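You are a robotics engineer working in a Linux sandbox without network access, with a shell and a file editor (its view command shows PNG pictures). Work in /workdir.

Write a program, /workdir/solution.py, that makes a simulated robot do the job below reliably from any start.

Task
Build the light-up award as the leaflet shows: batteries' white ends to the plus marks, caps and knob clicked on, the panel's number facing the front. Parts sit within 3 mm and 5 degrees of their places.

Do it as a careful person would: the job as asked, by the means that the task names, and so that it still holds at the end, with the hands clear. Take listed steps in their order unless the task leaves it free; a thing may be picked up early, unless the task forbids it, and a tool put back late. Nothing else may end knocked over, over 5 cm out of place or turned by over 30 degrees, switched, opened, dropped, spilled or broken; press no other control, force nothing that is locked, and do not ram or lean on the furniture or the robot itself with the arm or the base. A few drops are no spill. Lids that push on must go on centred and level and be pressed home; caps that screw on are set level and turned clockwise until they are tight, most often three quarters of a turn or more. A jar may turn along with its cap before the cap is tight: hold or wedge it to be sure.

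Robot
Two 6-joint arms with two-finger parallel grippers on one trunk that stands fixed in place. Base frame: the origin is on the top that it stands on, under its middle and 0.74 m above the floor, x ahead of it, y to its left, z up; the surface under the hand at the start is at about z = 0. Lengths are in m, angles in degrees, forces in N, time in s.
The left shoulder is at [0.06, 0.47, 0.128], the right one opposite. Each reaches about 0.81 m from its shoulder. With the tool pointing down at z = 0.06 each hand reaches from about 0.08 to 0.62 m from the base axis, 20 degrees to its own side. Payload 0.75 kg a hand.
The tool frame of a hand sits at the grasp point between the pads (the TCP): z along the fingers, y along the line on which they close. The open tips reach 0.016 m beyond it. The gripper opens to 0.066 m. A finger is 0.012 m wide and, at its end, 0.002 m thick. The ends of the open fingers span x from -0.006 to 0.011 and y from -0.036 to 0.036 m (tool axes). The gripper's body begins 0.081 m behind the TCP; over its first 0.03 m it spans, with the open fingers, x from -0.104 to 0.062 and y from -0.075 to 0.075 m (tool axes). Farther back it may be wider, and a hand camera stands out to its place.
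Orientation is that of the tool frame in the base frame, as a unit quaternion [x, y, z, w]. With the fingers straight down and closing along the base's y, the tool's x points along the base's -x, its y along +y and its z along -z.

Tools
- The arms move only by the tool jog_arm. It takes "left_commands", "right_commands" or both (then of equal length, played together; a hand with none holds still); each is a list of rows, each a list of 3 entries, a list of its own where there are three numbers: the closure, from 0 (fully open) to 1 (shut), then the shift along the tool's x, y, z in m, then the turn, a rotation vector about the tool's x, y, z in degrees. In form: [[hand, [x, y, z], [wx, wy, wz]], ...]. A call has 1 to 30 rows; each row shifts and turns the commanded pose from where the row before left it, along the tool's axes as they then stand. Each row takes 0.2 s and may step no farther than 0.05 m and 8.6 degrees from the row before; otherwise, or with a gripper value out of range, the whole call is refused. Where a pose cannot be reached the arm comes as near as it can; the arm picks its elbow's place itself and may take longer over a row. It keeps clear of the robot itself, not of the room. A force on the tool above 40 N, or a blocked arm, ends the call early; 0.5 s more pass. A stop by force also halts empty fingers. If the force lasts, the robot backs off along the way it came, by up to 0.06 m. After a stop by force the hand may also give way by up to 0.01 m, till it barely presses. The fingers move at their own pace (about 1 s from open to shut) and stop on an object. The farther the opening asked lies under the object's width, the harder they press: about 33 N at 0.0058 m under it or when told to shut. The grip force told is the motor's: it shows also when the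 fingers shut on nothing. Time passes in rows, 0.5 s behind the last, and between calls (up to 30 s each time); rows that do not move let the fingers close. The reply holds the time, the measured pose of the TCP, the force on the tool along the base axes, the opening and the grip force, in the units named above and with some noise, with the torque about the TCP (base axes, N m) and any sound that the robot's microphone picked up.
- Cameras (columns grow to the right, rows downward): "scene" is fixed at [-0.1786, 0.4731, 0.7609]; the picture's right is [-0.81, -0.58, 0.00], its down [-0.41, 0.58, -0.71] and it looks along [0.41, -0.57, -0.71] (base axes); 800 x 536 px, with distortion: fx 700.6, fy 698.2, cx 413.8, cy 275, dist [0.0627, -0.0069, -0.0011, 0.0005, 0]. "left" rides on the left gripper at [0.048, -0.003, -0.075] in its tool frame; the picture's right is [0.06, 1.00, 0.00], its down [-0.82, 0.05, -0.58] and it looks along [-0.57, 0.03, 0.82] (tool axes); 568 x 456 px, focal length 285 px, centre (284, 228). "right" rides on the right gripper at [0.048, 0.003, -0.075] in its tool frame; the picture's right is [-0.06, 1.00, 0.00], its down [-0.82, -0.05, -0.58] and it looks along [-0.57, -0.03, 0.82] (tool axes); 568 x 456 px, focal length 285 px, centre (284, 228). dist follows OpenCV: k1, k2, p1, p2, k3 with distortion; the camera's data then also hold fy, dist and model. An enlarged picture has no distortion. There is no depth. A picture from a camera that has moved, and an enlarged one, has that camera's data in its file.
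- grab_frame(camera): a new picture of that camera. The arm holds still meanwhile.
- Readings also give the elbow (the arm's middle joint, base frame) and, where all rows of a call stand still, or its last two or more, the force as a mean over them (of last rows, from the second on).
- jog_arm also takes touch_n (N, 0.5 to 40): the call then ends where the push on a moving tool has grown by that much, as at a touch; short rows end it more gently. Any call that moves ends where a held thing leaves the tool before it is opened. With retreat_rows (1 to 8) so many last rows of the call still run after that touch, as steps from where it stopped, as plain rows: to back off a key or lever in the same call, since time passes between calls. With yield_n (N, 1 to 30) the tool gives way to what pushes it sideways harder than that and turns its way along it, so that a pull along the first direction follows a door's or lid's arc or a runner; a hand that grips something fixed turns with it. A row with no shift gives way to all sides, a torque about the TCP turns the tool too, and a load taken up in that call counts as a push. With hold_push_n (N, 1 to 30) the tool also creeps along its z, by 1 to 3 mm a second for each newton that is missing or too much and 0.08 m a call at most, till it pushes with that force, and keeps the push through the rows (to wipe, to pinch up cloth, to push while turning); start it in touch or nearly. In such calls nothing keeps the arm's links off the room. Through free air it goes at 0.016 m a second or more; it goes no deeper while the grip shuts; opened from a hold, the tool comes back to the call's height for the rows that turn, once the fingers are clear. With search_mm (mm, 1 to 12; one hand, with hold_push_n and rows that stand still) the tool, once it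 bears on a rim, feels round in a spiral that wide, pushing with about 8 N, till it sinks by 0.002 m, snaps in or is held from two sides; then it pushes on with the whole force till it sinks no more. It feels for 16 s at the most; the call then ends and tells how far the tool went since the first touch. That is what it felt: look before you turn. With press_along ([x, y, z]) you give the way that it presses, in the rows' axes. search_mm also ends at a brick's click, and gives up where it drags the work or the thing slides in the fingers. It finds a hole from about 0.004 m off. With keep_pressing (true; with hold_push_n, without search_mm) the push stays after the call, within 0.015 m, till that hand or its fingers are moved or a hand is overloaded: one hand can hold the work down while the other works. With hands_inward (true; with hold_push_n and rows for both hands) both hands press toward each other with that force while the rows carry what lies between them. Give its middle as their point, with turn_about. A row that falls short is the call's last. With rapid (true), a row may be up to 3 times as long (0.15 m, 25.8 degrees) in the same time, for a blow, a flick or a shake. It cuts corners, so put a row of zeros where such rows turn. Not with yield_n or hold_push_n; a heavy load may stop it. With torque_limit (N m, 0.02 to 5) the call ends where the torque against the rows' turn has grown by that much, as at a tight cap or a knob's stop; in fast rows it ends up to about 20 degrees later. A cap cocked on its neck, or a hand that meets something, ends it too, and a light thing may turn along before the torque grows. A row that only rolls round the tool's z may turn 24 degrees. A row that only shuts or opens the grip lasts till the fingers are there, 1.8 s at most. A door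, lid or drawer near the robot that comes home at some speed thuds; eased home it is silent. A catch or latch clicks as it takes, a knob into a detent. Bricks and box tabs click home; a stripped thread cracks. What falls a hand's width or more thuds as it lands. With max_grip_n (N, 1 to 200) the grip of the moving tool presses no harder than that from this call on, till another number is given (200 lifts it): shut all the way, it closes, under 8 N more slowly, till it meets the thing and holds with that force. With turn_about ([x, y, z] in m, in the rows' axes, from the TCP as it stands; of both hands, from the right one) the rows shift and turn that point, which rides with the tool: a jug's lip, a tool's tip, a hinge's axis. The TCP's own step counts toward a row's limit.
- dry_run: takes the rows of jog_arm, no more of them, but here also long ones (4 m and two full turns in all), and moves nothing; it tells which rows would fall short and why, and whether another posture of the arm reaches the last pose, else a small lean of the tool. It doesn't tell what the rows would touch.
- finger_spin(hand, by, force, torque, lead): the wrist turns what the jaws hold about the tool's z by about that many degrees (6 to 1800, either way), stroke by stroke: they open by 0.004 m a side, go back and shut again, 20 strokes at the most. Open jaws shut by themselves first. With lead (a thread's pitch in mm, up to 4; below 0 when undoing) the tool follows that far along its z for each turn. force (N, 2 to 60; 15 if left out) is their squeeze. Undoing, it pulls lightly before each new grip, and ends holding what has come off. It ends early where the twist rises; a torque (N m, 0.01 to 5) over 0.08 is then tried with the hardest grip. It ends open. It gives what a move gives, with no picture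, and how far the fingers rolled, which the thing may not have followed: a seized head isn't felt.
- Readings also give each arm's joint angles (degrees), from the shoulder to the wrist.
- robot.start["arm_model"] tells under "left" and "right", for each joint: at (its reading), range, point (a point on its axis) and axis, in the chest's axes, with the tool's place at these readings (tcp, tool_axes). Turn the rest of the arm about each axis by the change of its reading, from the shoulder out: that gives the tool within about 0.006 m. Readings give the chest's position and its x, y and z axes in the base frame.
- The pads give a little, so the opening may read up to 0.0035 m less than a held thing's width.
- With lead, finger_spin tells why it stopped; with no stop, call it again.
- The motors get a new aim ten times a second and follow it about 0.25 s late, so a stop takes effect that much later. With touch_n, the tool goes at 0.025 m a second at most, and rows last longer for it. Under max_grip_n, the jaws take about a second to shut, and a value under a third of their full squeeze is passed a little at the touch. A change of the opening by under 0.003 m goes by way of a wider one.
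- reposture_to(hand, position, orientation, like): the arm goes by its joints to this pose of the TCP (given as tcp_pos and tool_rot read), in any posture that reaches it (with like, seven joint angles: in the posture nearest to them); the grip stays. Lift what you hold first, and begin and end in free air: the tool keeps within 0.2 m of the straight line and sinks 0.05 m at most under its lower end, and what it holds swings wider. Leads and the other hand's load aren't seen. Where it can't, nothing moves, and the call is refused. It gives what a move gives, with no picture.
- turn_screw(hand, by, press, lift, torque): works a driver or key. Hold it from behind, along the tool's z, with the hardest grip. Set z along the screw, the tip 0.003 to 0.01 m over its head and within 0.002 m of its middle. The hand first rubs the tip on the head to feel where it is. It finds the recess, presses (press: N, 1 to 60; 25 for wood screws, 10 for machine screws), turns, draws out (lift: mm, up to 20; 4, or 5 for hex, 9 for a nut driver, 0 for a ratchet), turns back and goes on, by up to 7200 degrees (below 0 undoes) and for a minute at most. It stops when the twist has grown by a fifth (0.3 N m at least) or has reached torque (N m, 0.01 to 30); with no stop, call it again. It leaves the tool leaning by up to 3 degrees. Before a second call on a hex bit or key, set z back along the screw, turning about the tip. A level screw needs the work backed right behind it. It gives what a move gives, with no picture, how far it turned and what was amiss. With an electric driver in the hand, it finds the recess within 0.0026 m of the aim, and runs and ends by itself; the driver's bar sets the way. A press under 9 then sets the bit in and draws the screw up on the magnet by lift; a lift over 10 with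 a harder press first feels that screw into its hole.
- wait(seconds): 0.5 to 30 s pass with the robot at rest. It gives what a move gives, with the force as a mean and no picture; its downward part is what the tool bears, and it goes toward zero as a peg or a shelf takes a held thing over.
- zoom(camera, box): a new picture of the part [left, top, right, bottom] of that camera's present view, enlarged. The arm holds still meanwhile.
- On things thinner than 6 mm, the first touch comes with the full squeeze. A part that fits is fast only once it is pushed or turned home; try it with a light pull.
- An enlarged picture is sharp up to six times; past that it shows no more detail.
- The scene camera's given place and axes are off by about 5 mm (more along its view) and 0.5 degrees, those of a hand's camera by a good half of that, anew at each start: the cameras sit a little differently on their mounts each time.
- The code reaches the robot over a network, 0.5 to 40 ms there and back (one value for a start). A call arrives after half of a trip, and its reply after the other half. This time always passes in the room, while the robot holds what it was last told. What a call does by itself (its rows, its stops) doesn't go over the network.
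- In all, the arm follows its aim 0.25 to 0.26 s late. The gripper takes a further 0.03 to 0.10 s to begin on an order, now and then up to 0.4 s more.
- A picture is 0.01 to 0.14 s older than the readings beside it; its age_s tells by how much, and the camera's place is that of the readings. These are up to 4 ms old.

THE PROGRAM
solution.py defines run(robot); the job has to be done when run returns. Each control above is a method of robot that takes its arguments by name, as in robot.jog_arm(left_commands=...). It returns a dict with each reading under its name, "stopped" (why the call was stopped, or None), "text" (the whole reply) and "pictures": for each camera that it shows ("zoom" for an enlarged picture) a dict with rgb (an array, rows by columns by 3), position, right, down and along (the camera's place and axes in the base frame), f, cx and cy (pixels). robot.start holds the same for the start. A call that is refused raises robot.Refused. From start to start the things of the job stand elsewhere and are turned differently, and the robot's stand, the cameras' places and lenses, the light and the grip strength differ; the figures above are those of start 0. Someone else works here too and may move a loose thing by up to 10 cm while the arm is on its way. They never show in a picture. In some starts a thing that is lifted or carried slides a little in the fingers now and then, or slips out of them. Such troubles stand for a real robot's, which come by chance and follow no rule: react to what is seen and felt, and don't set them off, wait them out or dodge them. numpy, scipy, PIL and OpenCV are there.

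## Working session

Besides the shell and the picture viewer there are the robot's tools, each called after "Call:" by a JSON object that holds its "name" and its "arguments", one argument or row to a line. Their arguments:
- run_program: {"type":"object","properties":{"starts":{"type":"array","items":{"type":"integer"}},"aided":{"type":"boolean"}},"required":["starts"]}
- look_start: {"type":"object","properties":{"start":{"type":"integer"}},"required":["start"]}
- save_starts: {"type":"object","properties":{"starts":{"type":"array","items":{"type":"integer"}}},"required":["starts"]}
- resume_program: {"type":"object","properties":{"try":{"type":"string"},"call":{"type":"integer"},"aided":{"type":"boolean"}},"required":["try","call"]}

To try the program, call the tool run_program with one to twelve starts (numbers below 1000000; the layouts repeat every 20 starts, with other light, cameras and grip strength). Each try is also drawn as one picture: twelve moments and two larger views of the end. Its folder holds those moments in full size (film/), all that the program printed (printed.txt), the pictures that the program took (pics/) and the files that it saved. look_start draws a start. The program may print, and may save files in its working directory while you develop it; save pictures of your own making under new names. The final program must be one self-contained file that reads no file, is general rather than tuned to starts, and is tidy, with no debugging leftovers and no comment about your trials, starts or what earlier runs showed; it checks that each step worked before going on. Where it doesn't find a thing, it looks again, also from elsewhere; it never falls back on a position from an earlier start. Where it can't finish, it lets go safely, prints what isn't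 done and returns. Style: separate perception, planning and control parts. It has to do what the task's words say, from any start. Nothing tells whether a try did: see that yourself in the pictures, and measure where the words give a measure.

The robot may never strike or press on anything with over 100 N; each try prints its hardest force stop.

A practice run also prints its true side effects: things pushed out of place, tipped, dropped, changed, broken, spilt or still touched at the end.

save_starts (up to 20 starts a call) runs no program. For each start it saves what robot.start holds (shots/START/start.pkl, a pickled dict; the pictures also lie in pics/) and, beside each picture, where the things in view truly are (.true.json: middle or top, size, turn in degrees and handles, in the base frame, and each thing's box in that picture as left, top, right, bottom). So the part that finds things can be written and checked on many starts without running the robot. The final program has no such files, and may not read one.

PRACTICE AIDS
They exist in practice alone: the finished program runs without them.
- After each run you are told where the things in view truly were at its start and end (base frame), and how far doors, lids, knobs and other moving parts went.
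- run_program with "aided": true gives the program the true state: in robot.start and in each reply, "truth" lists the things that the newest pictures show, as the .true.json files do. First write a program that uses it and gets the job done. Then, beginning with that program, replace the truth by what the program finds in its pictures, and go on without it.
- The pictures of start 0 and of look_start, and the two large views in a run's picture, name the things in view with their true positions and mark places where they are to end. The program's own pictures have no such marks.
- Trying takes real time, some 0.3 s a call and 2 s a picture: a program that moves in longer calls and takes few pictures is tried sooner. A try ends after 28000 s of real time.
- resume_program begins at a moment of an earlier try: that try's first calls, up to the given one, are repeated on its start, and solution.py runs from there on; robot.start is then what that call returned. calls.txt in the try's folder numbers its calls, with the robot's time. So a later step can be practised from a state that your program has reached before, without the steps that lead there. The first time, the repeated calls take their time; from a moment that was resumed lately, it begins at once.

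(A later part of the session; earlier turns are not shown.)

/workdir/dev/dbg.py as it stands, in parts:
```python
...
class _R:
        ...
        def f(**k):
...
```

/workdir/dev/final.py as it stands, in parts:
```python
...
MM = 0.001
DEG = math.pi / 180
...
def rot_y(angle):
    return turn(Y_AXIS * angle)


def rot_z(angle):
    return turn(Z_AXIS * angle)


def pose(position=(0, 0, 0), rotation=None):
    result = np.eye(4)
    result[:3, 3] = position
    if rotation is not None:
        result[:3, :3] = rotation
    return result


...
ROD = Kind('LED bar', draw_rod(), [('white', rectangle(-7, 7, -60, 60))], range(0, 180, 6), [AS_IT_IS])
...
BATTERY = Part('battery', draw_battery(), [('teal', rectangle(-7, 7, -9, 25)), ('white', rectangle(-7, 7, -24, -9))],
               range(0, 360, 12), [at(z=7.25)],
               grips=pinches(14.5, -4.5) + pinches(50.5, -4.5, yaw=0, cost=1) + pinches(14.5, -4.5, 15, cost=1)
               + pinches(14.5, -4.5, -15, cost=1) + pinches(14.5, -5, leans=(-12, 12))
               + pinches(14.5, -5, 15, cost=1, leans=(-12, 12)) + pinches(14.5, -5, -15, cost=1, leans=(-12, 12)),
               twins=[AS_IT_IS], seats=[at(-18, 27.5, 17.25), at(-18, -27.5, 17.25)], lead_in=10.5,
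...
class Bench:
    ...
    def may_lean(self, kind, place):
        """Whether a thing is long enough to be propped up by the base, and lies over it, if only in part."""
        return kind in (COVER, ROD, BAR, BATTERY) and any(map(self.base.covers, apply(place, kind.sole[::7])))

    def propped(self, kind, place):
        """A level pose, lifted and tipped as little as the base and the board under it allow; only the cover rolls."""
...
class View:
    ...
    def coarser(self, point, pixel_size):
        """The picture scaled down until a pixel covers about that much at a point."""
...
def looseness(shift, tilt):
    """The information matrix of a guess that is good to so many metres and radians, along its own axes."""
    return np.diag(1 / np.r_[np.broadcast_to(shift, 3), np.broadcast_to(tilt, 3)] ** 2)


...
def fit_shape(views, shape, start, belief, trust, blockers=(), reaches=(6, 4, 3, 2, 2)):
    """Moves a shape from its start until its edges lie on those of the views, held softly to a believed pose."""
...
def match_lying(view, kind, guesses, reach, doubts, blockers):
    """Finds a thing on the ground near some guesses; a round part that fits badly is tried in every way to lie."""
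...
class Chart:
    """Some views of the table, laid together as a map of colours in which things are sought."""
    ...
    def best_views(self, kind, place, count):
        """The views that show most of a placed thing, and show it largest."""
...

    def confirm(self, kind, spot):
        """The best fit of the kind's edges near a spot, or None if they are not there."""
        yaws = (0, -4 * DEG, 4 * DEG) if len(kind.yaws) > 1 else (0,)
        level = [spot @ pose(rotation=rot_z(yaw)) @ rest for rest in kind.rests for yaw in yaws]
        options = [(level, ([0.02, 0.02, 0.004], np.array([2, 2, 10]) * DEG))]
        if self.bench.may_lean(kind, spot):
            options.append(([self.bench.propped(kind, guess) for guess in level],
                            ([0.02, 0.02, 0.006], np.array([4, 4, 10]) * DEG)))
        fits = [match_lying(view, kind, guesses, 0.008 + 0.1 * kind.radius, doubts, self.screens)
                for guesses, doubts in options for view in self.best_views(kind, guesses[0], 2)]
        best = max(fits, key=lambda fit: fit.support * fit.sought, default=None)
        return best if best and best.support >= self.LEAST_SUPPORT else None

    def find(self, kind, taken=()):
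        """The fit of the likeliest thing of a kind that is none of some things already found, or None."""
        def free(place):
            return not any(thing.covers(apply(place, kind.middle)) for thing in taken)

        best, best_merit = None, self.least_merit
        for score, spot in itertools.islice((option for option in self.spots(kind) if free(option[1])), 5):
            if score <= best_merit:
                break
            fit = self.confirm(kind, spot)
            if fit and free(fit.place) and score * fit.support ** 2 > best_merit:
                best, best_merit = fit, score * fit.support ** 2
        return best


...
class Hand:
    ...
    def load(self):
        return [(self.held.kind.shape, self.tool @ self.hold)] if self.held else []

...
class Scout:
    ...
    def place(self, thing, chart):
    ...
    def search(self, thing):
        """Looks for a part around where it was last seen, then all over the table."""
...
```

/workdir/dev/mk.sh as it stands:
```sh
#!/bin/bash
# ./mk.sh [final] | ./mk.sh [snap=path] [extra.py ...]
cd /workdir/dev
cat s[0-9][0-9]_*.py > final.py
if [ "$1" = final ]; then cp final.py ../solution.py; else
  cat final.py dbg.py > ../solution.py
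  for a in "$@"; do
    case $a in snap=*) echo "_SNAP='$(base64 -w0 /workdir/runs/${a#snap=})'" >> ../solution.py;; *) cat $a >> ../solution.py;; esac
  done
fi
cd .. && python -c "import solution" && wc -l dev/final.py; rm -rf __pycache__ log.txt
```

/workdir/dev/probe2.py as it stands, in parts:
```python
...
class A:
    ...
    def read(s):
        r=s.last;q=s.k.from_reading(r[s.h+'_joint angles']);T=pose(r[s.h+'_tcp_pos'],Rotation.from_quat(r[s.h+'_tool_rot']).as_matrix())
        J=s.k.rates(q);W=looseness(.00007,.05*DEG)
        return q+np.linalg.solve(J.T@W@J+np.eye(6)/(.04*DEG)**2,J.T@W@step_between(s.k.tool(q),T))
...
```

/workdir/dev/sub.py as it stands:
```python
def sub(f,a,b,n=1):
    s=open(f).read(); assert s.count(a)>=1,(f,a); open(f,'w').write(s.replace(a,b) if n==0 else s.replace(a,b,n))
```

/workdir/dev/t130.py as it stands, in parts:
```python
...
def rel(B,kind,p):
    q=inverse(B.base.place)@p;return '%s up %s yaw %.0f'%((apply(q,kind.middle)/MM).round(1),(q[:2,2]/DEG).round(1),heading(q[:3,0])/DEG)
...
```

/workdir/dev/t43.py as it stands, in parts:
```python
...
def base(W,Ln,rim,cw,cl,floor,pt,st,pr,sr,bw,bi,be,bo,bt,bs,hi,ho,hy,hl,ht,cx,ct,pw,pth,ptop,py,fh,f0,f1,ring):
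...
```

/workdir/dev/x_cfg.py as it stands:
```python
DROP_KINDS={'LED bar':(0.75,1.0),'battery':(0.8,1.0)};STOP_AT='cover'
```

Call:
{"name": "run_program", "arguments": {
  "starts": [440,441,443,448,449,450,451,452]
}}

```text
start 440: the program ran to its end; ended at 631 s after 261 calls; force stops 0; side effects: none; picture: runs/058_start440/film.png
truly, at the start (base frame, m): led bar middle [0.349, -0.019, 0.023], turned -111.0 degrees; slotted cover middle [0.308, -0.314, 0.033], turned 93.0 degrees; engraved panel middle [0.392, 0.25, 0.082], turned -90.0 degrees; teal battery middle [0.351, 0.218, 0.022], turned -109.0 degrees; teal battery middle [0.253, 0.266, 0.022], turned 111.0 degrees; dome cap middle [0.199, -0.165, 0.022], turned 152.0 degrees; dome cap middle [0.192, -0.24, 0.022], turned -90.0 degrees; dimmer knob middle [0.206, -0.292, 0.023], turned -56.0 degrees; light base middle [0.257, 0.0, 0.038], turned -90.0 degrees; light kit board middle [0.277, 0.0, 0.019], turned -90.0 degrees; light-up award leaflet middle [0.569, -0.022, 0.133], turned -92.0 degrees
truly, at the end (base frame, m): led bar middle [0.264, 0.002, 0.035], turned -97.0 degrees; slotted cover middle [0.308, -0.314, 0.033], turned 93.0 degrees; engraved panel middle [0.392, 0.25, 0.082], turned -90.0 degrees; teal battery middle [0.351, 0.218, 0.022], turned -109.0 degrees; teal battery middle [0.253, 0.266, 0.022], turned 111.0 degrees; dome cap middle [0.199, -0.165, 0.022], turned 152.0 degrees; dome cap middle [0.192, -0.24, 0.022], turned -90.0 degrees; dimmer knob middle [0.206, -0.292, 0.023], turned -56.0 degrees
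While fitting the LED bar, the left arm stopped: injected drop at 0.88.
While fitting the LED bar, it does not lie quite as it was seen.
While fitting the LED bar, it does not lie quite as it was seen.
While fitting the LED bar, the fingers did not get it.
While fitting the LED bar, it does not lie quite as it was seen.
While fitting the LED bar, it does not lie quite as it was seen.
While fitting the LED bar, it does not lie quite as it was seen.
While fitting the LED bar, it is no longer where it was seen.
While fitting the LED bar, the fingers did not get it.
While fitting the LED bar, the fingers did not get it.
While fitting the LED bar, it does not lie quite as it was seen.
While fitting the LED bar, it does not lie quite as it was seen.
Giving up: fitting the LED bar did not work.
Not built in: LED bar, battery, battery, cover, cap, cap, knob, panel.

start 441: the program ran to its end; ended at 1580 s after 869 calls; force stops 0; side effects: ls cell1 on the floor; picture: runs/058_start441/film.png
truly, at the start (base frame, m): led bar middle [0.284, 0.208, 0.023], turned -130.0 degrees; slotted cover middle [0.433, -0.433, 0.032], turned -142.0 degrees; engraved panel middle [0.492, 0.15, 0.082], turned -90.0 degrees; teal battery middle [0.185, 0.113, 0.007], turned -52.0 degrees; teal battery middle [0.18, -0.191, 0.007], turned 64.0 degrees; dome cap middle [0.278, -0.276, 0.022], turned 111.0 degrees; dome cap middle [0.292, -0.34, 0.022], turned -90.0 degrees; dimmer knob middle [0.292, -0.41, 0.023], turned -90.0 degrees; light base middle [0.357, -0.1, 0.038], turned -90.0 degrees; light kit board middle [0.377, -0.1, 0.019], turned -90.0 degrees; light-up award leaflet middle [0.664, -0.113, 0.133], turned -90.0 degrees
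truly, at the end (base frame, m): led bar middle [0.376, -0.102, 0.029], turned 90.0 degrees; slotted cover middle [0.433, -0.433, 0.032], turned -142.0 degrees; engraved panel middle [0.492, 0.15, 0.082], turned -90.0 degrees; teal battery middle [0.185, 0.113, 0.007], turned -52.0 degrees; teal battery middle [-0.851, -0.72, -0.733], turned 41.0 degrees; dome cap middle [0.278, -0.276, 0.022], turned 111.0 degrees; dome cap middle [0.292, -0.34, 0.022], turned -90.0 degrees; dimmer knob middle [0.292, -0.41, 0.023], turned -90.0 degrees
While fitting the LED bar, the left arm stopped: injected drop at 0.81.
While fitting the battery, the right arm stopped: injected drop at 0.87.
While fitting the battery, the battery is not to be seen.
While fitting the battery, the battery is not to be seen.
While fitting the battery, the battery is not to be seen.
While fitting the battery, the battery is not to be seen.
While fitting the battery, the battery is not to be seen.
While fitting the battery, the battery is not to be seen.
While fitting the battery, the battery is not to be seen.
While fitting the battery, the battery is not to be seen.
While fitting the battery, the battery is not to be seen.
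While fitting the battery, the battery is not to be seen.
While fitting the battery, the battery is not to be seen.
Giving up: fitting the battery did not work.
Not built in: battery, battery, cover, cap, cap, knob, panel.

start 443: the program ran to its end; ended at 1043 s after 465 calls; force stops 0; side effects: none; picture: runs/058_start443/film.png
truly, at the start (base frame, m): led bar middle [0.365, 0.065, 0.023], turned 83.0 degrees; slotted cover middle [0.338, -0.319, 0.033], turned 30.0 degrees; engraved panel middle [0.392, 0.25, 0.082], turned -90.0 degrees; teal battery middle [0.134, -0.048, 0.022], turned -6.0 degrees; teal battery middle [0.175, 0.259, 0.022], turned 68.0 degrees; dome cap middle [0.174, -0.09, 0.022], turned 68.0 degrees; dome cap middle [0.192, -0.24, 0.022], turned -90.0 degrees; dimmer knob middle [0.192, -0.31, 0.023], turned -90.0 degrees; light base middle [0.257, 0.0, 0.038], turned -90.0 degrees; light kit board middle [0.277, 0.0, 0.019], turned -90.0 degrees; light-up award leaflet middle [0.558, 0.0, 0.133], turned -90.0 degrees
truly, at the end (base frame, m): led bar middle [0.29, -0.001, 0.036], turned 90.0 degrees; slotted cover middle [0.338, -0.319, 0.033], turned 30.0 degrees; engraved panel middle [0.392, 0.25, 0.082], turned -90.0 degrees; teal battery middle [0.134, -0.048, 0.022], turned -6.0 degrees; teal battery middle [0.175, 0.259, 0.022], turned 68.0 degrees; dome cap middle [0.174, -0.09, 0.022], turned 68.0 degrees; dome cap middle [0.192, -0.24, 0.022], turned -90.0 degrees; dimmer knob middle [0.192, -0.31, 0.023], turned -90.0 degrees
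While fitting the LED bar, the left arm stopped: injected drop at 0.77.
While fitting the LED bar, no hand can get at it.
While fitting the LED bar, no hand can get at it.
While fitting the LED bar, no hand can get at it.
While fitting the LED bar, no hand can get at it.
While fitting the LED bar, no hand can get at it.
While fitting the LED bar, no hand can get at it.
While fitting the LED bar, the fingers did not get it.
While fitting the LED bar, it does not lie quite as it was seen.
While fitting the LED bar, the fingers did not get it.
While fitting the LED bar, it does not lie quite as it was seen.
While fitting the LED bar, it does not lie quite as it was seen.
Giving up: fitting the LED bar did not work.
Not built in: LED bar, battery, battery, cover, cap, cap, knob, panel.

start 448: the program ran to its end; ended at 576 s after 327 calls; force stops 0; side effects: none; picture: runs/058_start448/film.png
truly, at the start (base frame, m): led bar middle [0.184, 0.238, 0.007], turned 67.0 degrees; slotted cover middle [0.428, -0.315, 0.033], turned -127.0 degrees; engraved panel middle [0.492, 0.25, 0.082], turned -90.0 degrees; teal battery middle [0.535, 0.143, 0.022], turned 11.0 degrees; teal battery middle [0.231, 0.136, 0.022], turned -164.0 degrees; dome cap middle [0.279, -0.098, 0.022], turned -100.0 degrees; dome cap middle [0.292, -0.24, 0.022], turned -90.0 degrees; dimmer knob middle [0.292, -0.31, 0.023], turned -90.0 degrees; light base middle [0.357, 0.0, 0.038], turned -90.0 degrees; light kit board middle [0.377, 0.0, 0.019], turned -90.0 degrees; light-up award leaflet middle [0.675, 0.038, 0.133], turned -91.0 degrees
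truly, at the end (base frame, m): led bar middle [0.375, -0.001, 0.029], turned -90.0 degrees; slotted cover middle [0.428, -0.315, 0.033], turned -127.0 degrees; engraved panel middle [0.492, 0.25, 0.082], turned -90.0 degrees; teal battery middle [0.339, -0.028, 0.032], turned -90.0 degrees; teal battery middle [0.339, 0.027, 0.032], turned -90.0 degrees; dome cap middle [0.279, -0.098, 0.022], turned -100.0 degrees; dome cap middle [0.292, -0.24, 0.022], turned -90.0 degrees; dimmer knob middle [0.292, -0.31, 0.023], turned -90.0 degrees; light base middle [0.357, -0.001, 0.038], turned -90.0 degrees; light kit board middle [0.377, 0.0, 0.019], turned -90.0 degrees; light-up award leaflet middle [0.675, 0.038, 0.133], turned -91.0 degrees
While fitting the LED bar, the left arm stopped: injected drop at 0.84.
While fitting the battery, the left arm stopped: injected drop at 0.90.
While fitting the battery, it does not lie quite as it was seen.
reached cover

start 449: the program ran to its end; ended at 435 s after 260 calls; force stops 0; side effects: none; picture: runs/058_start449/film.png
truly, at the start (base frame, m): led bar middle [0.427, 0.41, 0.023], turned 48.0 degrees; slotted cover middle [0.451, -0.119, 0.034], turned 94.0 degrees; engraved panel middle [0.492, 0.35, 0.082], turned -90.0 degrees; teal battery middle [0.22, 0.246, 0.022], turned -14.0 degrees; teal battery middle [0.155, 0.274, 0.007], turned -73.0 degrees; dome cap middle [0.285, -0.034, 0.022], turned -119.0 degrees; dome cap middle [0.304, -0.085, 0.022], turned 82.0 degrees; dimmer knob middle [0.304, -0.22, 0.023], turned 149.0 degrees; light base middle [0.357, 0.1, 0.038], turned -90.0 degrees; light kit board middle [0.377, 0.1, 0.019], turned -90.0 degrees
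truly, at the end (base frame, m): led bar middle [0.375, 0.1, 0.029], turned -90.0 degrees; slotted cover middle [0.451, -0.119, 0.034], turned 94.0 degrees; engraved panel middle [0.492, 0.35, 0.082], turned -90.0 degrees; teal battery middle [0.339, 0.128, 0.032], turned -90.0 degrees; teal battery middle [0.339, 0.073, 0.032], turned -90.0 degrees; dome cap middle [0.285, -0.034, 0.022], turned -119.0 degrees; dome cap middle [0.304, -0.085, 0.022], turned 82.0 degrees; dimmer knob middle [0.304, -0.22, 0.023], turned 149.0 degrees; light base middle [0.357, 0.1, 0.038], turned -90.0 degrees; light kit board middle [0.377, 0.1, 0.019], turned -90.0 degrees; light-up award leaflet middle [0.656, 0.094, 0.133], turned -91.0 degrees
While fitting the LED bar, it is no longer where it was seen.
While fitting the LED bar, the left arm stopped: injected drop at 0.97.
While fitting the battery, the left arm stopped: injected drop at 0.89.
reached cover

start 450: the program ran to its end; ended at 689 s after 381 calls; force stops 0; side effects: none; picture: runs/058_start450/film.png
truly, at the start (base frame, m): led bar middle [0.422, 0.203, 0.023], turned 113.0 degrees; slotted cover middle [0.465, -0.316, 0.034], turned -91.0 degrees; engraved panel middle [0.492, 0.15, 0.082], turned -90.0 degrees; teal battery middle [0.476, 0.029, 0.022], turned 24.0 degrees; teal battery middle [0.254, -0.141, 0.022], turned -68.0 degrees; dome cap middle [0.279, -0.278, 0.022], turned -172.0 degrees; dome cap middle [0.292, -0.34, 0.022], turned -90.0 degrees; dimmer knob middle [0.292, -0.41, 0.023], turned -90.0 degrees; light base middle [0.357, -0.1, 0.038], turned -90.0 degrees; light kit board middle [0.377, -0.1, 0.019], turned -90.0 degrees; light-up award leaflet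 middle [0.66, -0.091, 0.133], turned -89.0 degrees
truly, at the end (base frame, m): led bar middle [0.375, -0.1, 0.029], turned 90.0 degrees; slotted cover middle [0.465, -0.316, 0.034], turned -91.0 degrees; engraved panel middle [0.492, 0.15, 0.082], turned -90.0 degrees; teal battery middle [0.339, -0.128, 0.032], turned -89.0 degrees; teal battery middle [0.339, -0.073, 0.032], turned -90.0 degrees; dome cap middle [0.279, -0.278, 0.022], turned -172.0 degrees; dome cap middle [0.292, -0.34, 0.022], turned -90.0 degrees; dimmer knob middle [0.292, -0.41, 0.023], turned -90.0 degrees; light base middle [0.357, -0.101, 0.038], turned -90.0 degrees; light kit board middle [0.377, -0.1, 0.019], turned -90.0 degrees; light-up award leaflet middle [0.66, -0.091, 0.133], turned -89.0 degrees
While fitting the LED bar, the left arm stopped: injected drop at 0.82.
While fitting the battery, the right arm stopped: injected drop at 0.97.
reached cover

start 451: the program ran to its end; ended at 625 s after 318 calls; force stops 0; side effects: none; picture: runs/058_start451/film.png
truly, at the start (base frame, m): led bar middle [0.234, 0.174, 0.023], turned -46.0 degrees; slotted cover middle [0.379, -0.443, 0.031], turned 84.0 degrees; engraved panel middle [0.492, 0.15, 0.082], turned -90.0 degrees; teal battery middle [0.517, -0.048, 0.022], turned -40.0 degrees; teal battery middle [0.489, 0.02, 0.022], turned 5.0 degrees; dome cap middle [0.273, -0.202, 0.022], turned -74.0 degrees; dome cap middle [0.284, -0.249, 0.022], turned -62.0 degrees; dimmer knob middle [0.284, -0.365, 0.023], turned 70.0 degrees; light base middle [0.357, -0.1, 0.038], turned -90.0 degrees; light kit board middle [0.377, -0.1, 0.019], turned -90.0 degrees; light-up award leaflet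 middle [0.667, -0.054, 0.133], turned -87.0 degrees
truly, at the end (base frame, m): led bar middle [0.376, -0.1, 0.029], turned -90.0 degrees; slotted cover middle [0.379, -0.443, 0.031], turned 84.0 degrees; engraved panel middle [0.492, 0.15, 0.082], turned -90.0 degrees; teal battery middle [0.339, -0.129, 0.032], turned -90.0 degrees; teal battery middle [0.339, -0.074, 0.032], turned -90.0 degrees; dome cap middle [0.273, -0.202, 0.022], turned -74.0 degrees; dome cap middle [0.284, -0.249, 0.022], turned -62.0 degrees; dimmer knob middle [0.284, -0.365, 0.023], turned 70.0 degrees; light base middle [0.357, -0.101, 0.038], turned -90.0 degrees; light kit board middle [0.377, -0.1, 0.019], turned -90.0 degrees; light-up award leaflet middle [0.667, -0.054, 0.133], turned -87.0 degrees
While fitting the LED bar, the left arm stopped: injected drop at 0.84.
While fitting the LED bar, the fingers did not get it.
While fitting the LED bar, the fingers did not get it.
While fitting the battery, the left arm stopped: injected drop at 0.93.
reached cover

start 452: the program ran to its end; ended at 571 s after 303 calls; force stops 0; side effects: none; picture: runs/058_start452/film.png
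truly, at the start (base frame, m): led bar middle [0.143, 0.256, 0.007], turned -96.0 degrees; slotted cover middle [0.39, -0.235, 0.032], turned 53.0 degrees; engraved panel middle [0.442, 0.35, 0.082], turned -90.0 degrees; teal battery middle [0.432, 0.122, 0.022], turned -21.0 degrees; teal battery middle [0.396, 0.061, 0.022], turned -149.0 degrees; dome cap middle [0.242, -0.08, 0.022], turned -90.0 degrees; dome cap middle [0.242, -0.14, 0.022], turned -90.0 degrees; dimmer knob middle [0.23, -0.229, 0.023], turned 6.0 degrees; light base middle [0.307, 0.1, 0.038], turned -90.0 degrees; light kit board middle [0.327, 0.1, 0.019], turned -90.0 degrees
truly, at the end (base frame, m): led bar middle [0.327, 0.101, 0.029], turned 90.0 degrees; slotted cover middle [0.39, -0.235, 0.032], turned 53.0 degrees; engraved panel middle [0.442, 0.35, 0.082], turned -90.0 degrees; teal battery middle [0.29, 0.127, 0.032], turned -90.0 degrees; teal battery middle [0.29, 0.072, 0.032], turned -90.0 degrees; dome cap middle [0.242, -0.08, 0.022], turned -90.0 degrees; dome cap middle [0.242, -0.14, 0.022], turned -90.0 degrees; dimmer knob middle [0.23, -0.229, 0.023], turned 6.0 degrees; light base middle [0.308, 0.1, 0.038], turned -90.0 degrees; light kit board middle [0.327, 0.1, 0.019], turned -90.0 degrees; light-up award leaflet middle [0.617, 0.068, 0.133], turned -90.0 degrees
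While fitting the LED bar, the left arm stopped: injected drop at 0.83.
While fitting the LED bar, it does not lie quite as it was seen.
While fitting the battery, the left arm stopped: injected drop at 0.89.
reached cover
```

```bash
cd /workdir/runs; for s in 440 443 451; do echo == $s; grep -v "^\[[0-9]*\]     \|glow 0.00\|INSTALL" 058_start$s/log.txt | awk '/DROP/{p=1} p' | cut -c1-110 | head -$((s==451?30:44)); done
```

```text
== 440
[94] DROP LED bar 0.884827413596302 [0.2701, 0.0047, 0.0738]
[94] SETBACK the left arm stopped: injected drop at 0.88
[96] SEARCH LED bar
[107]   fit#6 rod sup 0.75 n 151 d [ 0.8 -1.4  0.1  1.  -0.1  0.3] sd [0.27 0.36 0.48]
[107]   fit#7 rod sup 0.90 n 188 d [ 0.   0.1  0.2  0.2 -0.9 -0.2] sd [0.15 0.35 0.48]
[107]   fit#8 rod sup 0.56 n 187 d [ 3.6  4.1  1.3  0.1  1.5 -2.4] sd [0.22 0.71 0.49]
[107]   fit#9 rod sup 0.94 n 188 d [-2.1  4.2 -0.1 -1.3  1.1  0.9] sd [0.25 0.43 0.48]
[110]   fit#10 rod sup 0.39 n 161 d [16.2 -5.5  4.3 -1.   0.3 -1.6] sd [0.34 0.17 0.28]
[113]   fit#11 rod sup 0.89 n 177 d [-3.8 -1.6 -1.7 -0.7  2.8  1.5] sd [0.15 0.13 0.39]
[115]   fit#12 rod sup 0.81 n 177 d [ 5.2 -0.7  1.5  1.1  1.6 -1.8] sd [0.2  0.12 0.39]
[115] FOUND LED bar [260.48   8.03  49.86] up -0.27
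[115] PICK LED bar right STOP tilt 17 cost 4.0 [260.48   8.03  49.86]
[121]   fit#13 bar sup 0.64 n 96 d [  1.  -13.1  -0.3  -0.3  -1.4  -0.8] sd [0.44 1.11 0.11]
[121]   UP -0.29
[121] SETBACK it does not lie quite as it was seen
[121] PICK LED bar right STOP tilt 18 cost 4.0 [261.49  -5.05  49.57]
[124]   fit#14 bar sup 0.62 n 131 d [ 1.5 14.1 -0.2 -0.3  0.1  0.1] sd [0.34 0.23 0.06]
[124]   UP -0.29
[124] SETBACK it does not lie quite as it was seen
[124] PICK LED bar left STOP tilt 17 cost 5.1 [263.03   9.09  49.38]
[130]   fit#15 bar sup 0.78 n 125 d [-0.   1.   0.1  1.   0.7  0.4] sd [0.32 0.26 0.05]
[130]   UP -0.28
[132]   aimed [-1.54 -0.5  -0.87 -0.53  0.1  -0.25]
[137] SETBACK the fingers did not get it
[137] SEARCH LED bar
[149]   fit#16 rod sup 0.85 n 177 d [ -1.4 -11.   -0.8  -0.2  -0.6   0. ] sd [0.18 0.25 0.44]
[149]   fit#17 rod sup 0.89 n 188 d [-0.   0.1  0.1  0.1 -0.2  0. ] sd [0.18 0.43 0.47]
[149]   fit#18 rod sup 0.90 n 188 d [ 2.8  0.8  0.8 -0.1 -0.2 -1.4] sd [0.13 0.48 0.48]
[149]   fit#19 rod sup 0.84 n 188 d [-4.1 -1.5 -1.2  0.2 -2.   2.2] sd [0.31 0.39 0.47]
[149]   glow 0.030
[149] FOUND LED bar [258.95  13.83  51.91] up -0.14
[149] PICK LED bar right STOP tilt 10 cost 5.5 [258.95  13.83  51.91]
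[155]   fit#20 bar sup 0.76 n 121 d [  3.5 -11.9   0.1  -0.4  -3.   -1.7] sd [0.37 0.17 0.08]
[155]   UP -0.20
[155] SETBACK it does not lie quite as it was seen
[155] PICK LED bar left STOP tilt 13 cost 6.3 [262.49   1.94  52.01]
[161]   fit#21 bar sup 0.87 n 76 d [ -1.7 -11.9   0.1   0.2  -0.9  -0.2] sd [0.41 0.65 0.08]
[161]   UP -0.21
[161] SETBACK it does not lie quite as it was seen
[161] PICK LED bar right STOP tilt 14 cost 7.0 [260.81  -9.98  52.11]
[167]   fit#22 bar sup 0.68 n 228 d [16.6  8.7  0.3  0.1 -0.9  0.7] sd [0.41 0.13 0.04]
[167]   UP -0.22
[167] SETBACK it does not lie quite as it was seen
[167] PICK LED bar left STOP tilt 14 cost 7.8 [277.37  -1.27  52.38]
== 443
[96] DROP LED bar 0.7678451852758443 [0.2901, 0.01, 0.1003]
[96] SETBACK the left arm stopped: injected drop at 0.77
[98] SEARCH LED bar
[112]   fit#5 rod sup 0.98 n 177 d [-0.3 -0.5  0.1  0.   0.3  0.1] sd [0.39 0.2  0.37]
[112]   glow 0.075
[112] FOUND LED bar [293.41  -2.42  25.51] up 0.97
[112] REVIEW
[156]   fit#6 rod sup 0.89 n 188 d [-0.2  0.1  0.   0.3  0.9  0.2] sd [0.43 0.25 0.47]
[156]   glow 0.038
[156] SETBACK no hand can get at it
[156] REVIEW
[200]   fit#7 rod sup 0.91 n 188 d [-0.1  0.  -0.1  0.1  0.8  0.1] sd [0.34 0.37 0.49]
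[200]   glow 0.056
[200] SETBACK no hand can get at it
[200] REVIEW
[244]   fit#8 rod sup 0.92 n 188 d [ 0.4  1.3 -0.3 -0.   1.   0.4] sd [0.45 0.39 0.49]
[244]   glow 0.049
[244] SETBACK no hand can get at it
[244] REVIEW
[288]   fit#9 rod sup 0.69 n 188 d [-0.8 -1.4  0.1 -0.3  1.2 -0. ] sd [0.36 0.44 0.49]
[288]   glow 0.051
[288] SETBACK no hand can get at it
[288] REVIEW
[331]   fit#10 rod sup 0.92 n 188 d [-0.1 -0.  -0.1  0.3  0.6  0.1] sd [0.33 0.32 0.48]
[331]   glow 0.041
[331] SETBACK no hand can get at it
[331] REVIEW
[375]   fit#11 rod sup 0.89 n 188 d [ 0.1  0.1  0.1 -0.2 -0.3 -0.1] sd [0.16 0.5  0.49]
[375]   fit#12 rod sup 0.68 n 151 d [  1.1 -10.    0.6   0.    0.1  -0.4] sd [0.26 0.94 0.5 ]
[375]   fit#13 rod sup 0.39 n 152 d [ -3.6 -11.2  -0.5   0.1  -0.4   0.1] sd [0.32 1.36 0.5 ]
[375]   fit#14 rod sup 0.60 n 118 d [-13.   18.1  -3.4   0.   -0.2  -0.2] sd [0.34 0.57 0.5 ]
[375]   fit#15 rod sup 0.54 n 90 d [-5.1  0.4 -1.1 -0.   0.1 -0.1] sd [0.5  0.74 0.5 ]
[380]   fit#16 rod sup 0.51 n 177 d [ -7.  -10.1  -1.    0.6   1.6  -0.5] sd [0.31 0.44 0.5 ]
[383]   fit#17 rod sup 0.64 n 176 d [24.1 11.7  5.6  0.8 -1.7  1. ] sd [0.45 0.11 0.29]
[385]   fit#18 rod sup 0.80 n 152 d [  2.1 -14.3   0.8   0.1   0.8   0.4] sd [0.14 0.2  0.47]
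[385] SETBACK no hand can get at it
[385] PICK LED bar right STOP tilt 12 cost 4.0 [302.42  16.21  70.87]
[391]   fit#19 bar sup 0.75 n 47 d [ 3.  -3.8 -0.   0.2  0.   0.1] sd [0.08 1.37 0.37]
[391]   UP -0.98
[395]   aimed [ 0.   -0.25  1.35 -0.14  0.02 -0.01]
[401] SETBACK the fingers did not get it
[401] SEARCH LED bar
[416]   fit#20 rod sup 0.54 n 188 d [ 1.5  2.5  0.3  0.1 -0.1  0.3] sd [0.26 0.55 0.49]
[416]   fit#21 rod sup 0.94 n 177 d [ 0.1  3.2  0.  -0.1 -0.5 -0. ] sd [0.14 0.48 0.48]
== 451
[95] DROP LED bar 0.8414287805531551 [0.3359, -0.0489, 0.0966]
[95] SETBACK the left arm stopped: injected drop at 0.84
[97] SEARCH LED bar
[111]   fit#4 rod sup 0.95 n 130 d [ 0.2  0.2  0.3  0.  -0.  -0.1] sd [0.27 0.41 0.49]
[111]   fit#5 rod sup 0.98 n 177 d [ 0.   0.   0.1  0.  -0.4 -0.1] sd [0.14 0.25 0.46]
[111]   fit#6 rod sup 0.56 n 188 d [-1.8 -0.2 -0.7 -0.8  0.4  0.9] sd [0.32 0.25 0.47]
[111]   fit#7 rod sup 0.55 n 187 d [-2.3  0.2 -0.7 -1.1  0.5  0.7] sd [0.36 0.3  0.48]
[113]   fit#8 rod sup 0.51 n 177 d [-1.1  0.2 -0.5 -1.5 -0.5  1.8] sd [0.3  0.12 0.39]
[116]   fit#9 rod sup 0.36 n 151 d [-2.3 -0.3 -1.  -1.1  0.3 -0.2] sd [0.6  0.17 0.32]
[118]   fit#10 rod sup 0.56 n 177 d [ 0.9 -2.4 -0.7 -0.6  1.5 -1.7] sd [0.17 0.21 0.39]
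[118] FOUND LED bar [343.34 -59.97  48.52] up 0.31
[118] PICK LED bar left STOP tilt 18 cost 5.5 [343.34 -59.97  48.52]
[124]   fit#11 bar sup 0.81 n 160 d [-0.4 -0.7 -0.1 -0.7  4.8  0.8] sd [0.4  0.22 0.1 ]
[124]   UP 0.23
[127]   aimed [-0.4  -0.83  3.37 -0.41  0.11 -0.05]
[130] SETBACK the fingers did not get it
[130] SEARCH LED bar
[144]   fit#12 rod sup 0.95 n 177 d [ 0.  -0.   0.2  0.1 -0.4  0.1] sd [0.27 0.17 0.41]
[144]   fit#13 rod sup 0.63 n 122 d [ 2.8 -1.   0.2 -0.2 -0.   2.1] sd [0.29 0.32 0.5 ]
[144]   fit#14 rod sup 0.60 n 177 d [ 1.9 -0.9  0.2 -0.5 -0.7  1.1] sd [0.27 0.23 0.5 ]
[144]   fit#15 rod sup 0.86 n 182 d [ 0.  -1.8  0.1  0.2 -1.   0.1] sd [0.34 0.37 0.49]
[146]   fit#16 rod sup 0.84 n 177 d [-2.7 -0.4 -0.4  2.   4.2 -0.5] sd [0.5  0.26 0.44]
[149]   fit#17 rod sup 0.47 n 134 d [ 15.2 -20.6   0.6  -0.6   0.2  -0.5] sd [0.46 0.48 0.46]
[149]   glow 0.021
[149]   glow 0.037
[149] FOUND LED bar [340.35 -58.35  49.02] up 0.06
[149] PICK LED bar right STOP tilt 12 cost 5.1 [340.35 -58.35  49.02]
[152]   fit#18 bar sup 0.71 n 138 d [ 2.5 -0.6  0.1  2.6 -1.6  3.3] sd [0.32 0.14 0.05]
[152]   UP 0.09
[154]   aimed [ 0.69  0.76 -1.67  0.39 -0.41 -0.02]
```

```bash
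cd /workdir/dev; python - <<'E'
from sub import sub
s=open('s22_find.py').read()
a=s.index('    def confirm(self');b=s.index('    def find(self, kind')
new='''    def confirm(self, kind, spot):
        """The best fit of the kind's edges near a spot, or None if they are not there."""
        yaws = (0, -4 * DEG, 4 * DEG) if len(kind.yaws) > 1 else (0,)
        guesses = [spot @ pose(rotation=rot_z(yaw)) @ rest for rest in kind.rests for yaw in yaws]
        fits = self.match(kind, guesses)
        if self.bench.may_lean(kind, spot):
            fits += self.match(kind, [self.bench.propped(kind, guess) for guess in guesses])
            fits = [self.triangulate(kind, fit.place, self.best_views(kind, guesses[0], 4)) for fit in fits]
        best = max(fits, key=lambda fit: fit.support * fit.sought, default=None)
        return best if best and best.support >= self.LEAST_SUPPORT else None

    def match(self, kind, guesses):
        doubts = [0.02, 0.02, 0.004], np.array([2, 2, 10]) * DEG
        return [match_lying(view, kind, guesses, 0.008 + 0.1 * kind.radius, doubts, self.screens)
                for view in self.best_views(kind, guesses[0], 2)]

    def triangulate(self, kind, place, views):
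        """A fit in several views at once, for a thing of unknown height and tilt."""
        views = [view.coarser(place[:3, 3], 1.5 * MM) for view in views]
        return fit_shape(views, kind.shape, place, place, looseness(10 * MM, 10 * DEG), self.screens,
                         (8, 6, 4, 3, 2, 2))

'''
open('s22_find.py','w').write(s[:a]+new+s[b:])
E
cat s[0-9][0-9]_*.py > final.py
cat > t133.py <<'E'
from t130 import *
import re
cases=[]
for d in sorted(glob.glob('../runs/05[78]_start*')):
    L=open(d+'/log.txt').read()
    for name,kind in (('LED bar',ROD),('battery',BATTERY)):
        m=re.search(r'\[(\d+)\] DROP '+name,L)
        if not m or name not in sys.argv[1]: continue
        ns=sorted(int(f.split('_')[-1][:-4]) for f in glob.glob(d+'/chart_*.pkl'));ns=[n for n in ns if n>int(m[1])]
        nxt=re.search(r'\[(\d+)\] (aimed|  aimed)',L[m.end():]);ns=[n for n in ns if not nxt or n<int(nxt[1])][:3]
        for n in ns:
            B,vs,(a,k)=load(d+'/chart_%d.pkl'%n);c=Chart(B,vs,*a,**k);t=time.time()
            if kind is BATTERY: c=Chart(B,vs,(B.base.place[:2,3]-0.12,B.base.place[:2,3]+0.12))
            fit=c.find(kind);print(d[8:],n,len(vs),fit and ('%.2f '%fit.support+rel(B,kind,fit.place)),fit and B.may_lean(kind,fit.place),'%.1fs'%(time.time()-t))
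E
python t133.py "LED bar"
```

```text
057_start440 106 4 0.72 [13.7 -1.7 10.4] up [3.2 0.8] yaw -0 True 1.0s
057_start441 106 4 0.99 [-19.1 152.1   0.9] up [-1.7 -6.4] yaw 84 False 0.1s
057_start442 114 4 0.86 [17.8 -1.7 16.3] up [0.8 2.9] yaw -0 True 0.4s
057_start443 112 4 0.86 [17.   0.8 12.7] up [ 1.3 -0. ] yaw -0 True 0.3s
057_start444 111 4 None None 0.4s
057_start444 151 16 0.58 [30.9  4.3 14.3] up [-14.1   7.3] yaw 171 True 1.5s
057_start445 111 4 0.98 [-123.8  194.8   22.7] up [-3.7  2.7] yaw 130 False 0.2s
057_start446 147 4 0.71 [ -9.3 144.8  22.5] up [ 9.3 11.3] yaw 148 True 0.8s
057_start447 112 4 0.82 [ 45.2 172.8  11.7] up [0.  2.7] yaw 83 False 0.2s
058_start440 107 4 0.93 [ 6.8  2.1 21.3] up [-11.3   1.2] yaw 173 True 0.4s
058_start441 105 4 0.91 [  1.5 123.7  12.5] up [ 1.8 -7.2] yaw 86 False 0.1s
058_start443 112 4 0.83 [31.9 -1.2 19.1] up [19.  -0.1] yaw 0 True 0.4s
058_start443 156 18 0.85 [30.2 -2.3 22.5] up [19.9  1.2] yaw -1 True 0.7s
058_start443 200 18 0.85 [31.2 -1.1 18.8] up [20.   0.5] yaw -0 True 0.7s
058_start448 146 4 0.78 [ 25.1 122.   -6.2] up [-0.5 -3. ] yaw 82 False 0.2s
058_start449 121 4 0.83 [103.4  88.5   3.4] up [2.2 0.3] yaw 17 False 0.1s
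058_start450 110 4 0.89 [75.4 93.8  7.7] up [-3.2 -0.2] yaw 14 False 0.1s
058_start451 111 4 0.95 [-0.7 44.4 30.3] up [-13.7  -6.9] yaw -0 True 0.4s
058_start452 146 4 0.89 [34.5  8.2 19.2] up [-10.1  -0.2] yaw -1 True 0.4s
```

```bash
cd /workdir/dev; python - <<'E'
from sub import sub
sub('s22_find.py','''            fits = [self.triangulate(kind, fit.place, self.best_views(kind, guesses[0], 4)) for fit in fits]
''','''            fits = self.triangulate(kind, [fit.place for fit in fits], self.best_views(kind, guesses[0], 4))
''')
s=open('s22_find.py').read()
a=s.index('    def triangulate(self');b=s.index('    def find(self, kind')
new='''    def triangulate(self, kind, places, views):
        """Fits in several views at once, for a thing of unknown height and tilt; the bar may lie rolled as well."""
        rolls = [pose(kind.middle, rot_y(roll * DEG)) @ pose(-kind.middle) for roll in (0, -30, 30)]
        starts = [place @ roll for place in places for roll in (rolls if kind is ROD else rolls[:1])]
        views = [view.coarser(places[0][:3, 3], 1.5 * MM) for view in views]
        trust = looseness(10 * MM, 10 * DEG)
        return [fit_shape(views, kind.shape, start, start, trust, self.screens, (8, 6, 4, 3, 2, 2)) for start in starts]

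'''
open('s22_find.py','w').write(s[:a]+new+s[b:])
E
cat s[0-9][0-9]_*.py > final.py; python t133.py "LED bar,battery" | grep -v False; python t130.py cover 055_start428/chart_{383,423,433}.pkl 055_start433/chart_{228,252,291}.pkl | grep -v "spot\|propped" | paste - -
```

```text
057_start440 106 4 0.79 [17.1  0.2 17.4] up [-39.8  -0.9] yaw -1 True 1.1s
057_start440 147 4 None None 0.1s
057_start440 186 16 None None 0.1s
057_start440 199 4 None None 0.1s
057_start441 172 4 None None 0.1s
057_start441 212 16 None None 0.1s
057_start441 224 4 None None 0.1s
057_start442 114 4 0.90 [20.7 -1.7 16.6] up [-24.2   2.1] yaw 1 True 0.6s
057_start442 182 4 0.63 [-17.6  30.8  27.6] up [0.8 1.3] yaw -2 True 0.6s
057_start443 112 4 0.86 [17.   0.8 12.7] up [ 1.3 -0. ] yaw -0 True 0.6s
057_start443 150 4 0.85 [-27.   71.4  33.5] up [-2.9  7.6] yaw 32 True 0.6s
057_start444 111 4 None None 0.6s
057_start444 151 16 0.58 [30.9  4.3 14.3] up [-14.1   7.3] yaw 171 True 2.1s
057_start444 337 4 0.93 [-22.1  15.2  26.9] up [26.2 16.4] yaw 115 True 0.3s
057_start446 147 4 0.72 [ -9.  144.5  22.2] up [ 4.3 14.2] yaw 149 True 1.2s
057_start446 277 4 0.76 [-18.3  28.2  23.2] up [-2.1  3.8] yaw 3 True 0.6s
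057_start447 218 4 None None 0.1s
058_start440 107 4 0.93 [ 6.8  2.1 21.3] up [-11.3   1.2] yaw 173 True 0.6s
058_start441 207 4 None None 0.1s
058_start441 251 18 None None 0.1s
058_start441 264 4 None None 0.1s
058_start443 112 4 0.84 [32.  -1.2 19.1] up [18.5 -0.1] yaw 0 True 0.6s
058_start443 156 18 0.85 [30.2 -2.3 22.4] up [20.3  1.2] yaw -1 True 0.9s
058_start443 200 18 0.85 [31.2 -1.1 18.8] up [20.   0.5] yaw -0 True 1.0s
058_start448 215 4 0.82 [-17.2  28.6  22.4] up [  4.2 -10.4] yaw 4 True 0.3s
058_start449 181 4 0.71 [-20.5  26.9  17.9] up [-2.6  9.1] yaw 10 True 0.7s
058_start450 303 4 0.75 [-18.4  28.1  29. ] up [  4.5 -15.4] yaw 4 True 0.6s
058_start451 111 4 0.95 [-0.7 44.4 30.2] up [-13.2  -7. ] yaw -0 True 0.6s
058_start452 146 4 0.92 [37.7  8.1 19.8] up [-32.4   0.3] yaw -1 True 0.6s
055_start428/chart_383.pkl 4	  -> 0.90 [ 64.2 -62.2  32.8] up [26.4 -0.1] yaw -0 0.7s
055_start428/chart_423.pkl 16	  -> 0.93 [ 63.6 -62.5  34. ] up [26.4  0.1] yaw -0 1.1s
055_start428/chart_433.pkl 4	  -> 0.87 [ 63.7 -62.3  33.5] up [26.4 -0. ] yaw -0 0.7s
055_start433/chart_228.pkl 4	  -> 0.67 [  62.9 -106.1   36.9] up [24.1  0.1] yaw -7 2.0s
055_start433/chart_252.pkl 4	  -> 0.77 [  63.6 -107.4   35.7] up [23.8  0.2] yaw -7 1.4s
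055_start433/chart_291.pkl 16	  -> 0.85 [  63.9 -106.2   36.3] up [23.4 -0.1] yaw -7 1.1s
```

```bash
cd /workdir/dev; ls ../runs/058_start440/snap_9* ../runs/057_start440/snap_9*; echo "DROP_KINDS={};STOP_AT='battery'" > x_cfg.py; ./mk.sh snap=058_start440/snap_96.pkl x_cfg.py x_drop.py
```

```text
../runs/057_start440/snap_95.pkl
../runs/058_start440/snap_96.pkl
2531 dev/final.py
```

Call:
{"name": "resume_program", "arguments": {
  "try": "058_start440",
  "call": 96
}}

```text
start 440: the program ran to its end; ended at 519 s after 182 calls; force stops 0; side effects: none; picture: runs/059_start440/film.png
truly, at the start (base frame, m): led bar middle [0.349, -0.019, 0.023], turned -111.0 degrees; slotted cover middle [0.308, -0.314, 0.033], turned 93.0 degrees; engraved panel middle [0.392, 0.25, 0.082], turned -90.0 degrees; teal battery middle [0.351, 0.218, 0.022], turned -109.0 degrees; teal battery middle [0.253, 0.266, 0.022], turned 111.0 degrees; dome cap middle [0.199, -0.165, 0.022], turned 152.0 degrees; dome cap middle [0.192, -0.24, 0.022], turned -90.0 degrees; dimmer knob middle [0.206, -0.292, 0.023], turned -56.0 degrees; light base middle [0.257, 0.0, 0.038], turned -90.0 degrees; light kit board middle [0.277, 0.0, 0.019], turned -90.0 degrees; light-up award leaflet middle [0.569, -0.022, 0.133], turned -92.0 degrees
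truly, at the end (base frame, m): led bar middle [0.275, -0.001, 0.029], turned 90.0 degrees; slotted cover middle [0.308, -0.314, 0.033], turned 93.0 degrees; engraved panel middle [0.392, 0.25, 0.082], turned -90.0 degrees; teal battery middle [0.351, 0.218, 0.022], turned -109.0 degrees; teal battery middle [0.253, 0.266, 0.022], turned 111.0 degrees; dome cap middle [0.199, -0.165, 0.022], turned 152.0 degrees; dome cap middle [0.192, -0.24, 0.022], turned -90.0 degrees; dimmer knob middle [0.206, -0.292, 0.023], turned -56.0 degrees; light base middle [0.257, -0.001, 0.038], turned -90.0 degrees; light kit board middle [0.277, 0.0, 0.019], turned -90.0 degrees; light-up award leaflet middle [0.569, -0.022, 0.133], turned -92.0 degrees
While fitting the LED bar, it has slid too far in the fingers.
reached battery
```

```bash
cd /workdir/dev; ./mk.sh snap=057_start440/snap_95.pkl x_cfg.py x_drop.py
```

```text
2531 dev/final.py
```

Call:
{"name": "resume_program", "arguments": {
  "try": "057_start440",
  "call": 95
}}

```text
start 440: the program ran to its end; ended at 283 s after 53 calls; force stops 0; side effects: none; picture: runs/060_start440/film.png
truly, at the start (base frame, m): led bar middle [0.349, -0.019, 0.023], turned -111.0 degrees; slotted cover middle [0.308, -0.314, 0.033], turned 93.0 degrees; engraved panel middle [0.392, 0.25, 0.082], turned -90.0 degrees; teal battery middle [0.351, 0.218, 0.022], turned -109.0 degrees; teal battery middle [0.253, 0.266, 0.022], turned 111.0 degrees; dome cap middle [0.199, -0.165, 0.022], turned 152.0 degrees; dome cap middle [0.192, -0.24, 0.022], turned -90.0 degrees; dimmer knob middle [0.206, -0.292, 0.023], turned -56.0 degrees; light base middle [0.257, 0.0, 0.038], turned -90.0 degrees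; light kit board middle [0.277, 0.0, 0.019], turned -90.0 degrees; light-up award leaflet middle [0.569, -0.022, 0.133], turned -92.0 degrees
truly, at the end (base frame, m): led bar middle [0.276, -0.001, 0.029], turned -90.0 degrees; slotted cover middle [0.308, -0.314, 0.033], turned 93.0 degrees; engraved panel middle [0.392, 0.25, 0.082], turned -90.0 degrees; teal battery middle [0.351, 0.218, 0.022], turned -109.0 degrees; teal battery middle [0.253, 0.266, 0.022], turned 111.0 degrees; dome cap middle [0.199, -0.165, 0.022], turned 152.0 degrees; dome cap middle [0.192, -0.24, 0.022], turned -90.0 degrees; dimmer knob middle [0.206, -0.292, 0.023], turned -56.0 degrees; light base middle [0.257, 0.0, 0.038], turned -90.0 degrees; light kit board middle [0.277, 0.0, 0.019], turned -90.0 degrees; light-up award leaflet middle [0.569, -0.022, 0.133], turned -92.0 degrees
reached battery
```

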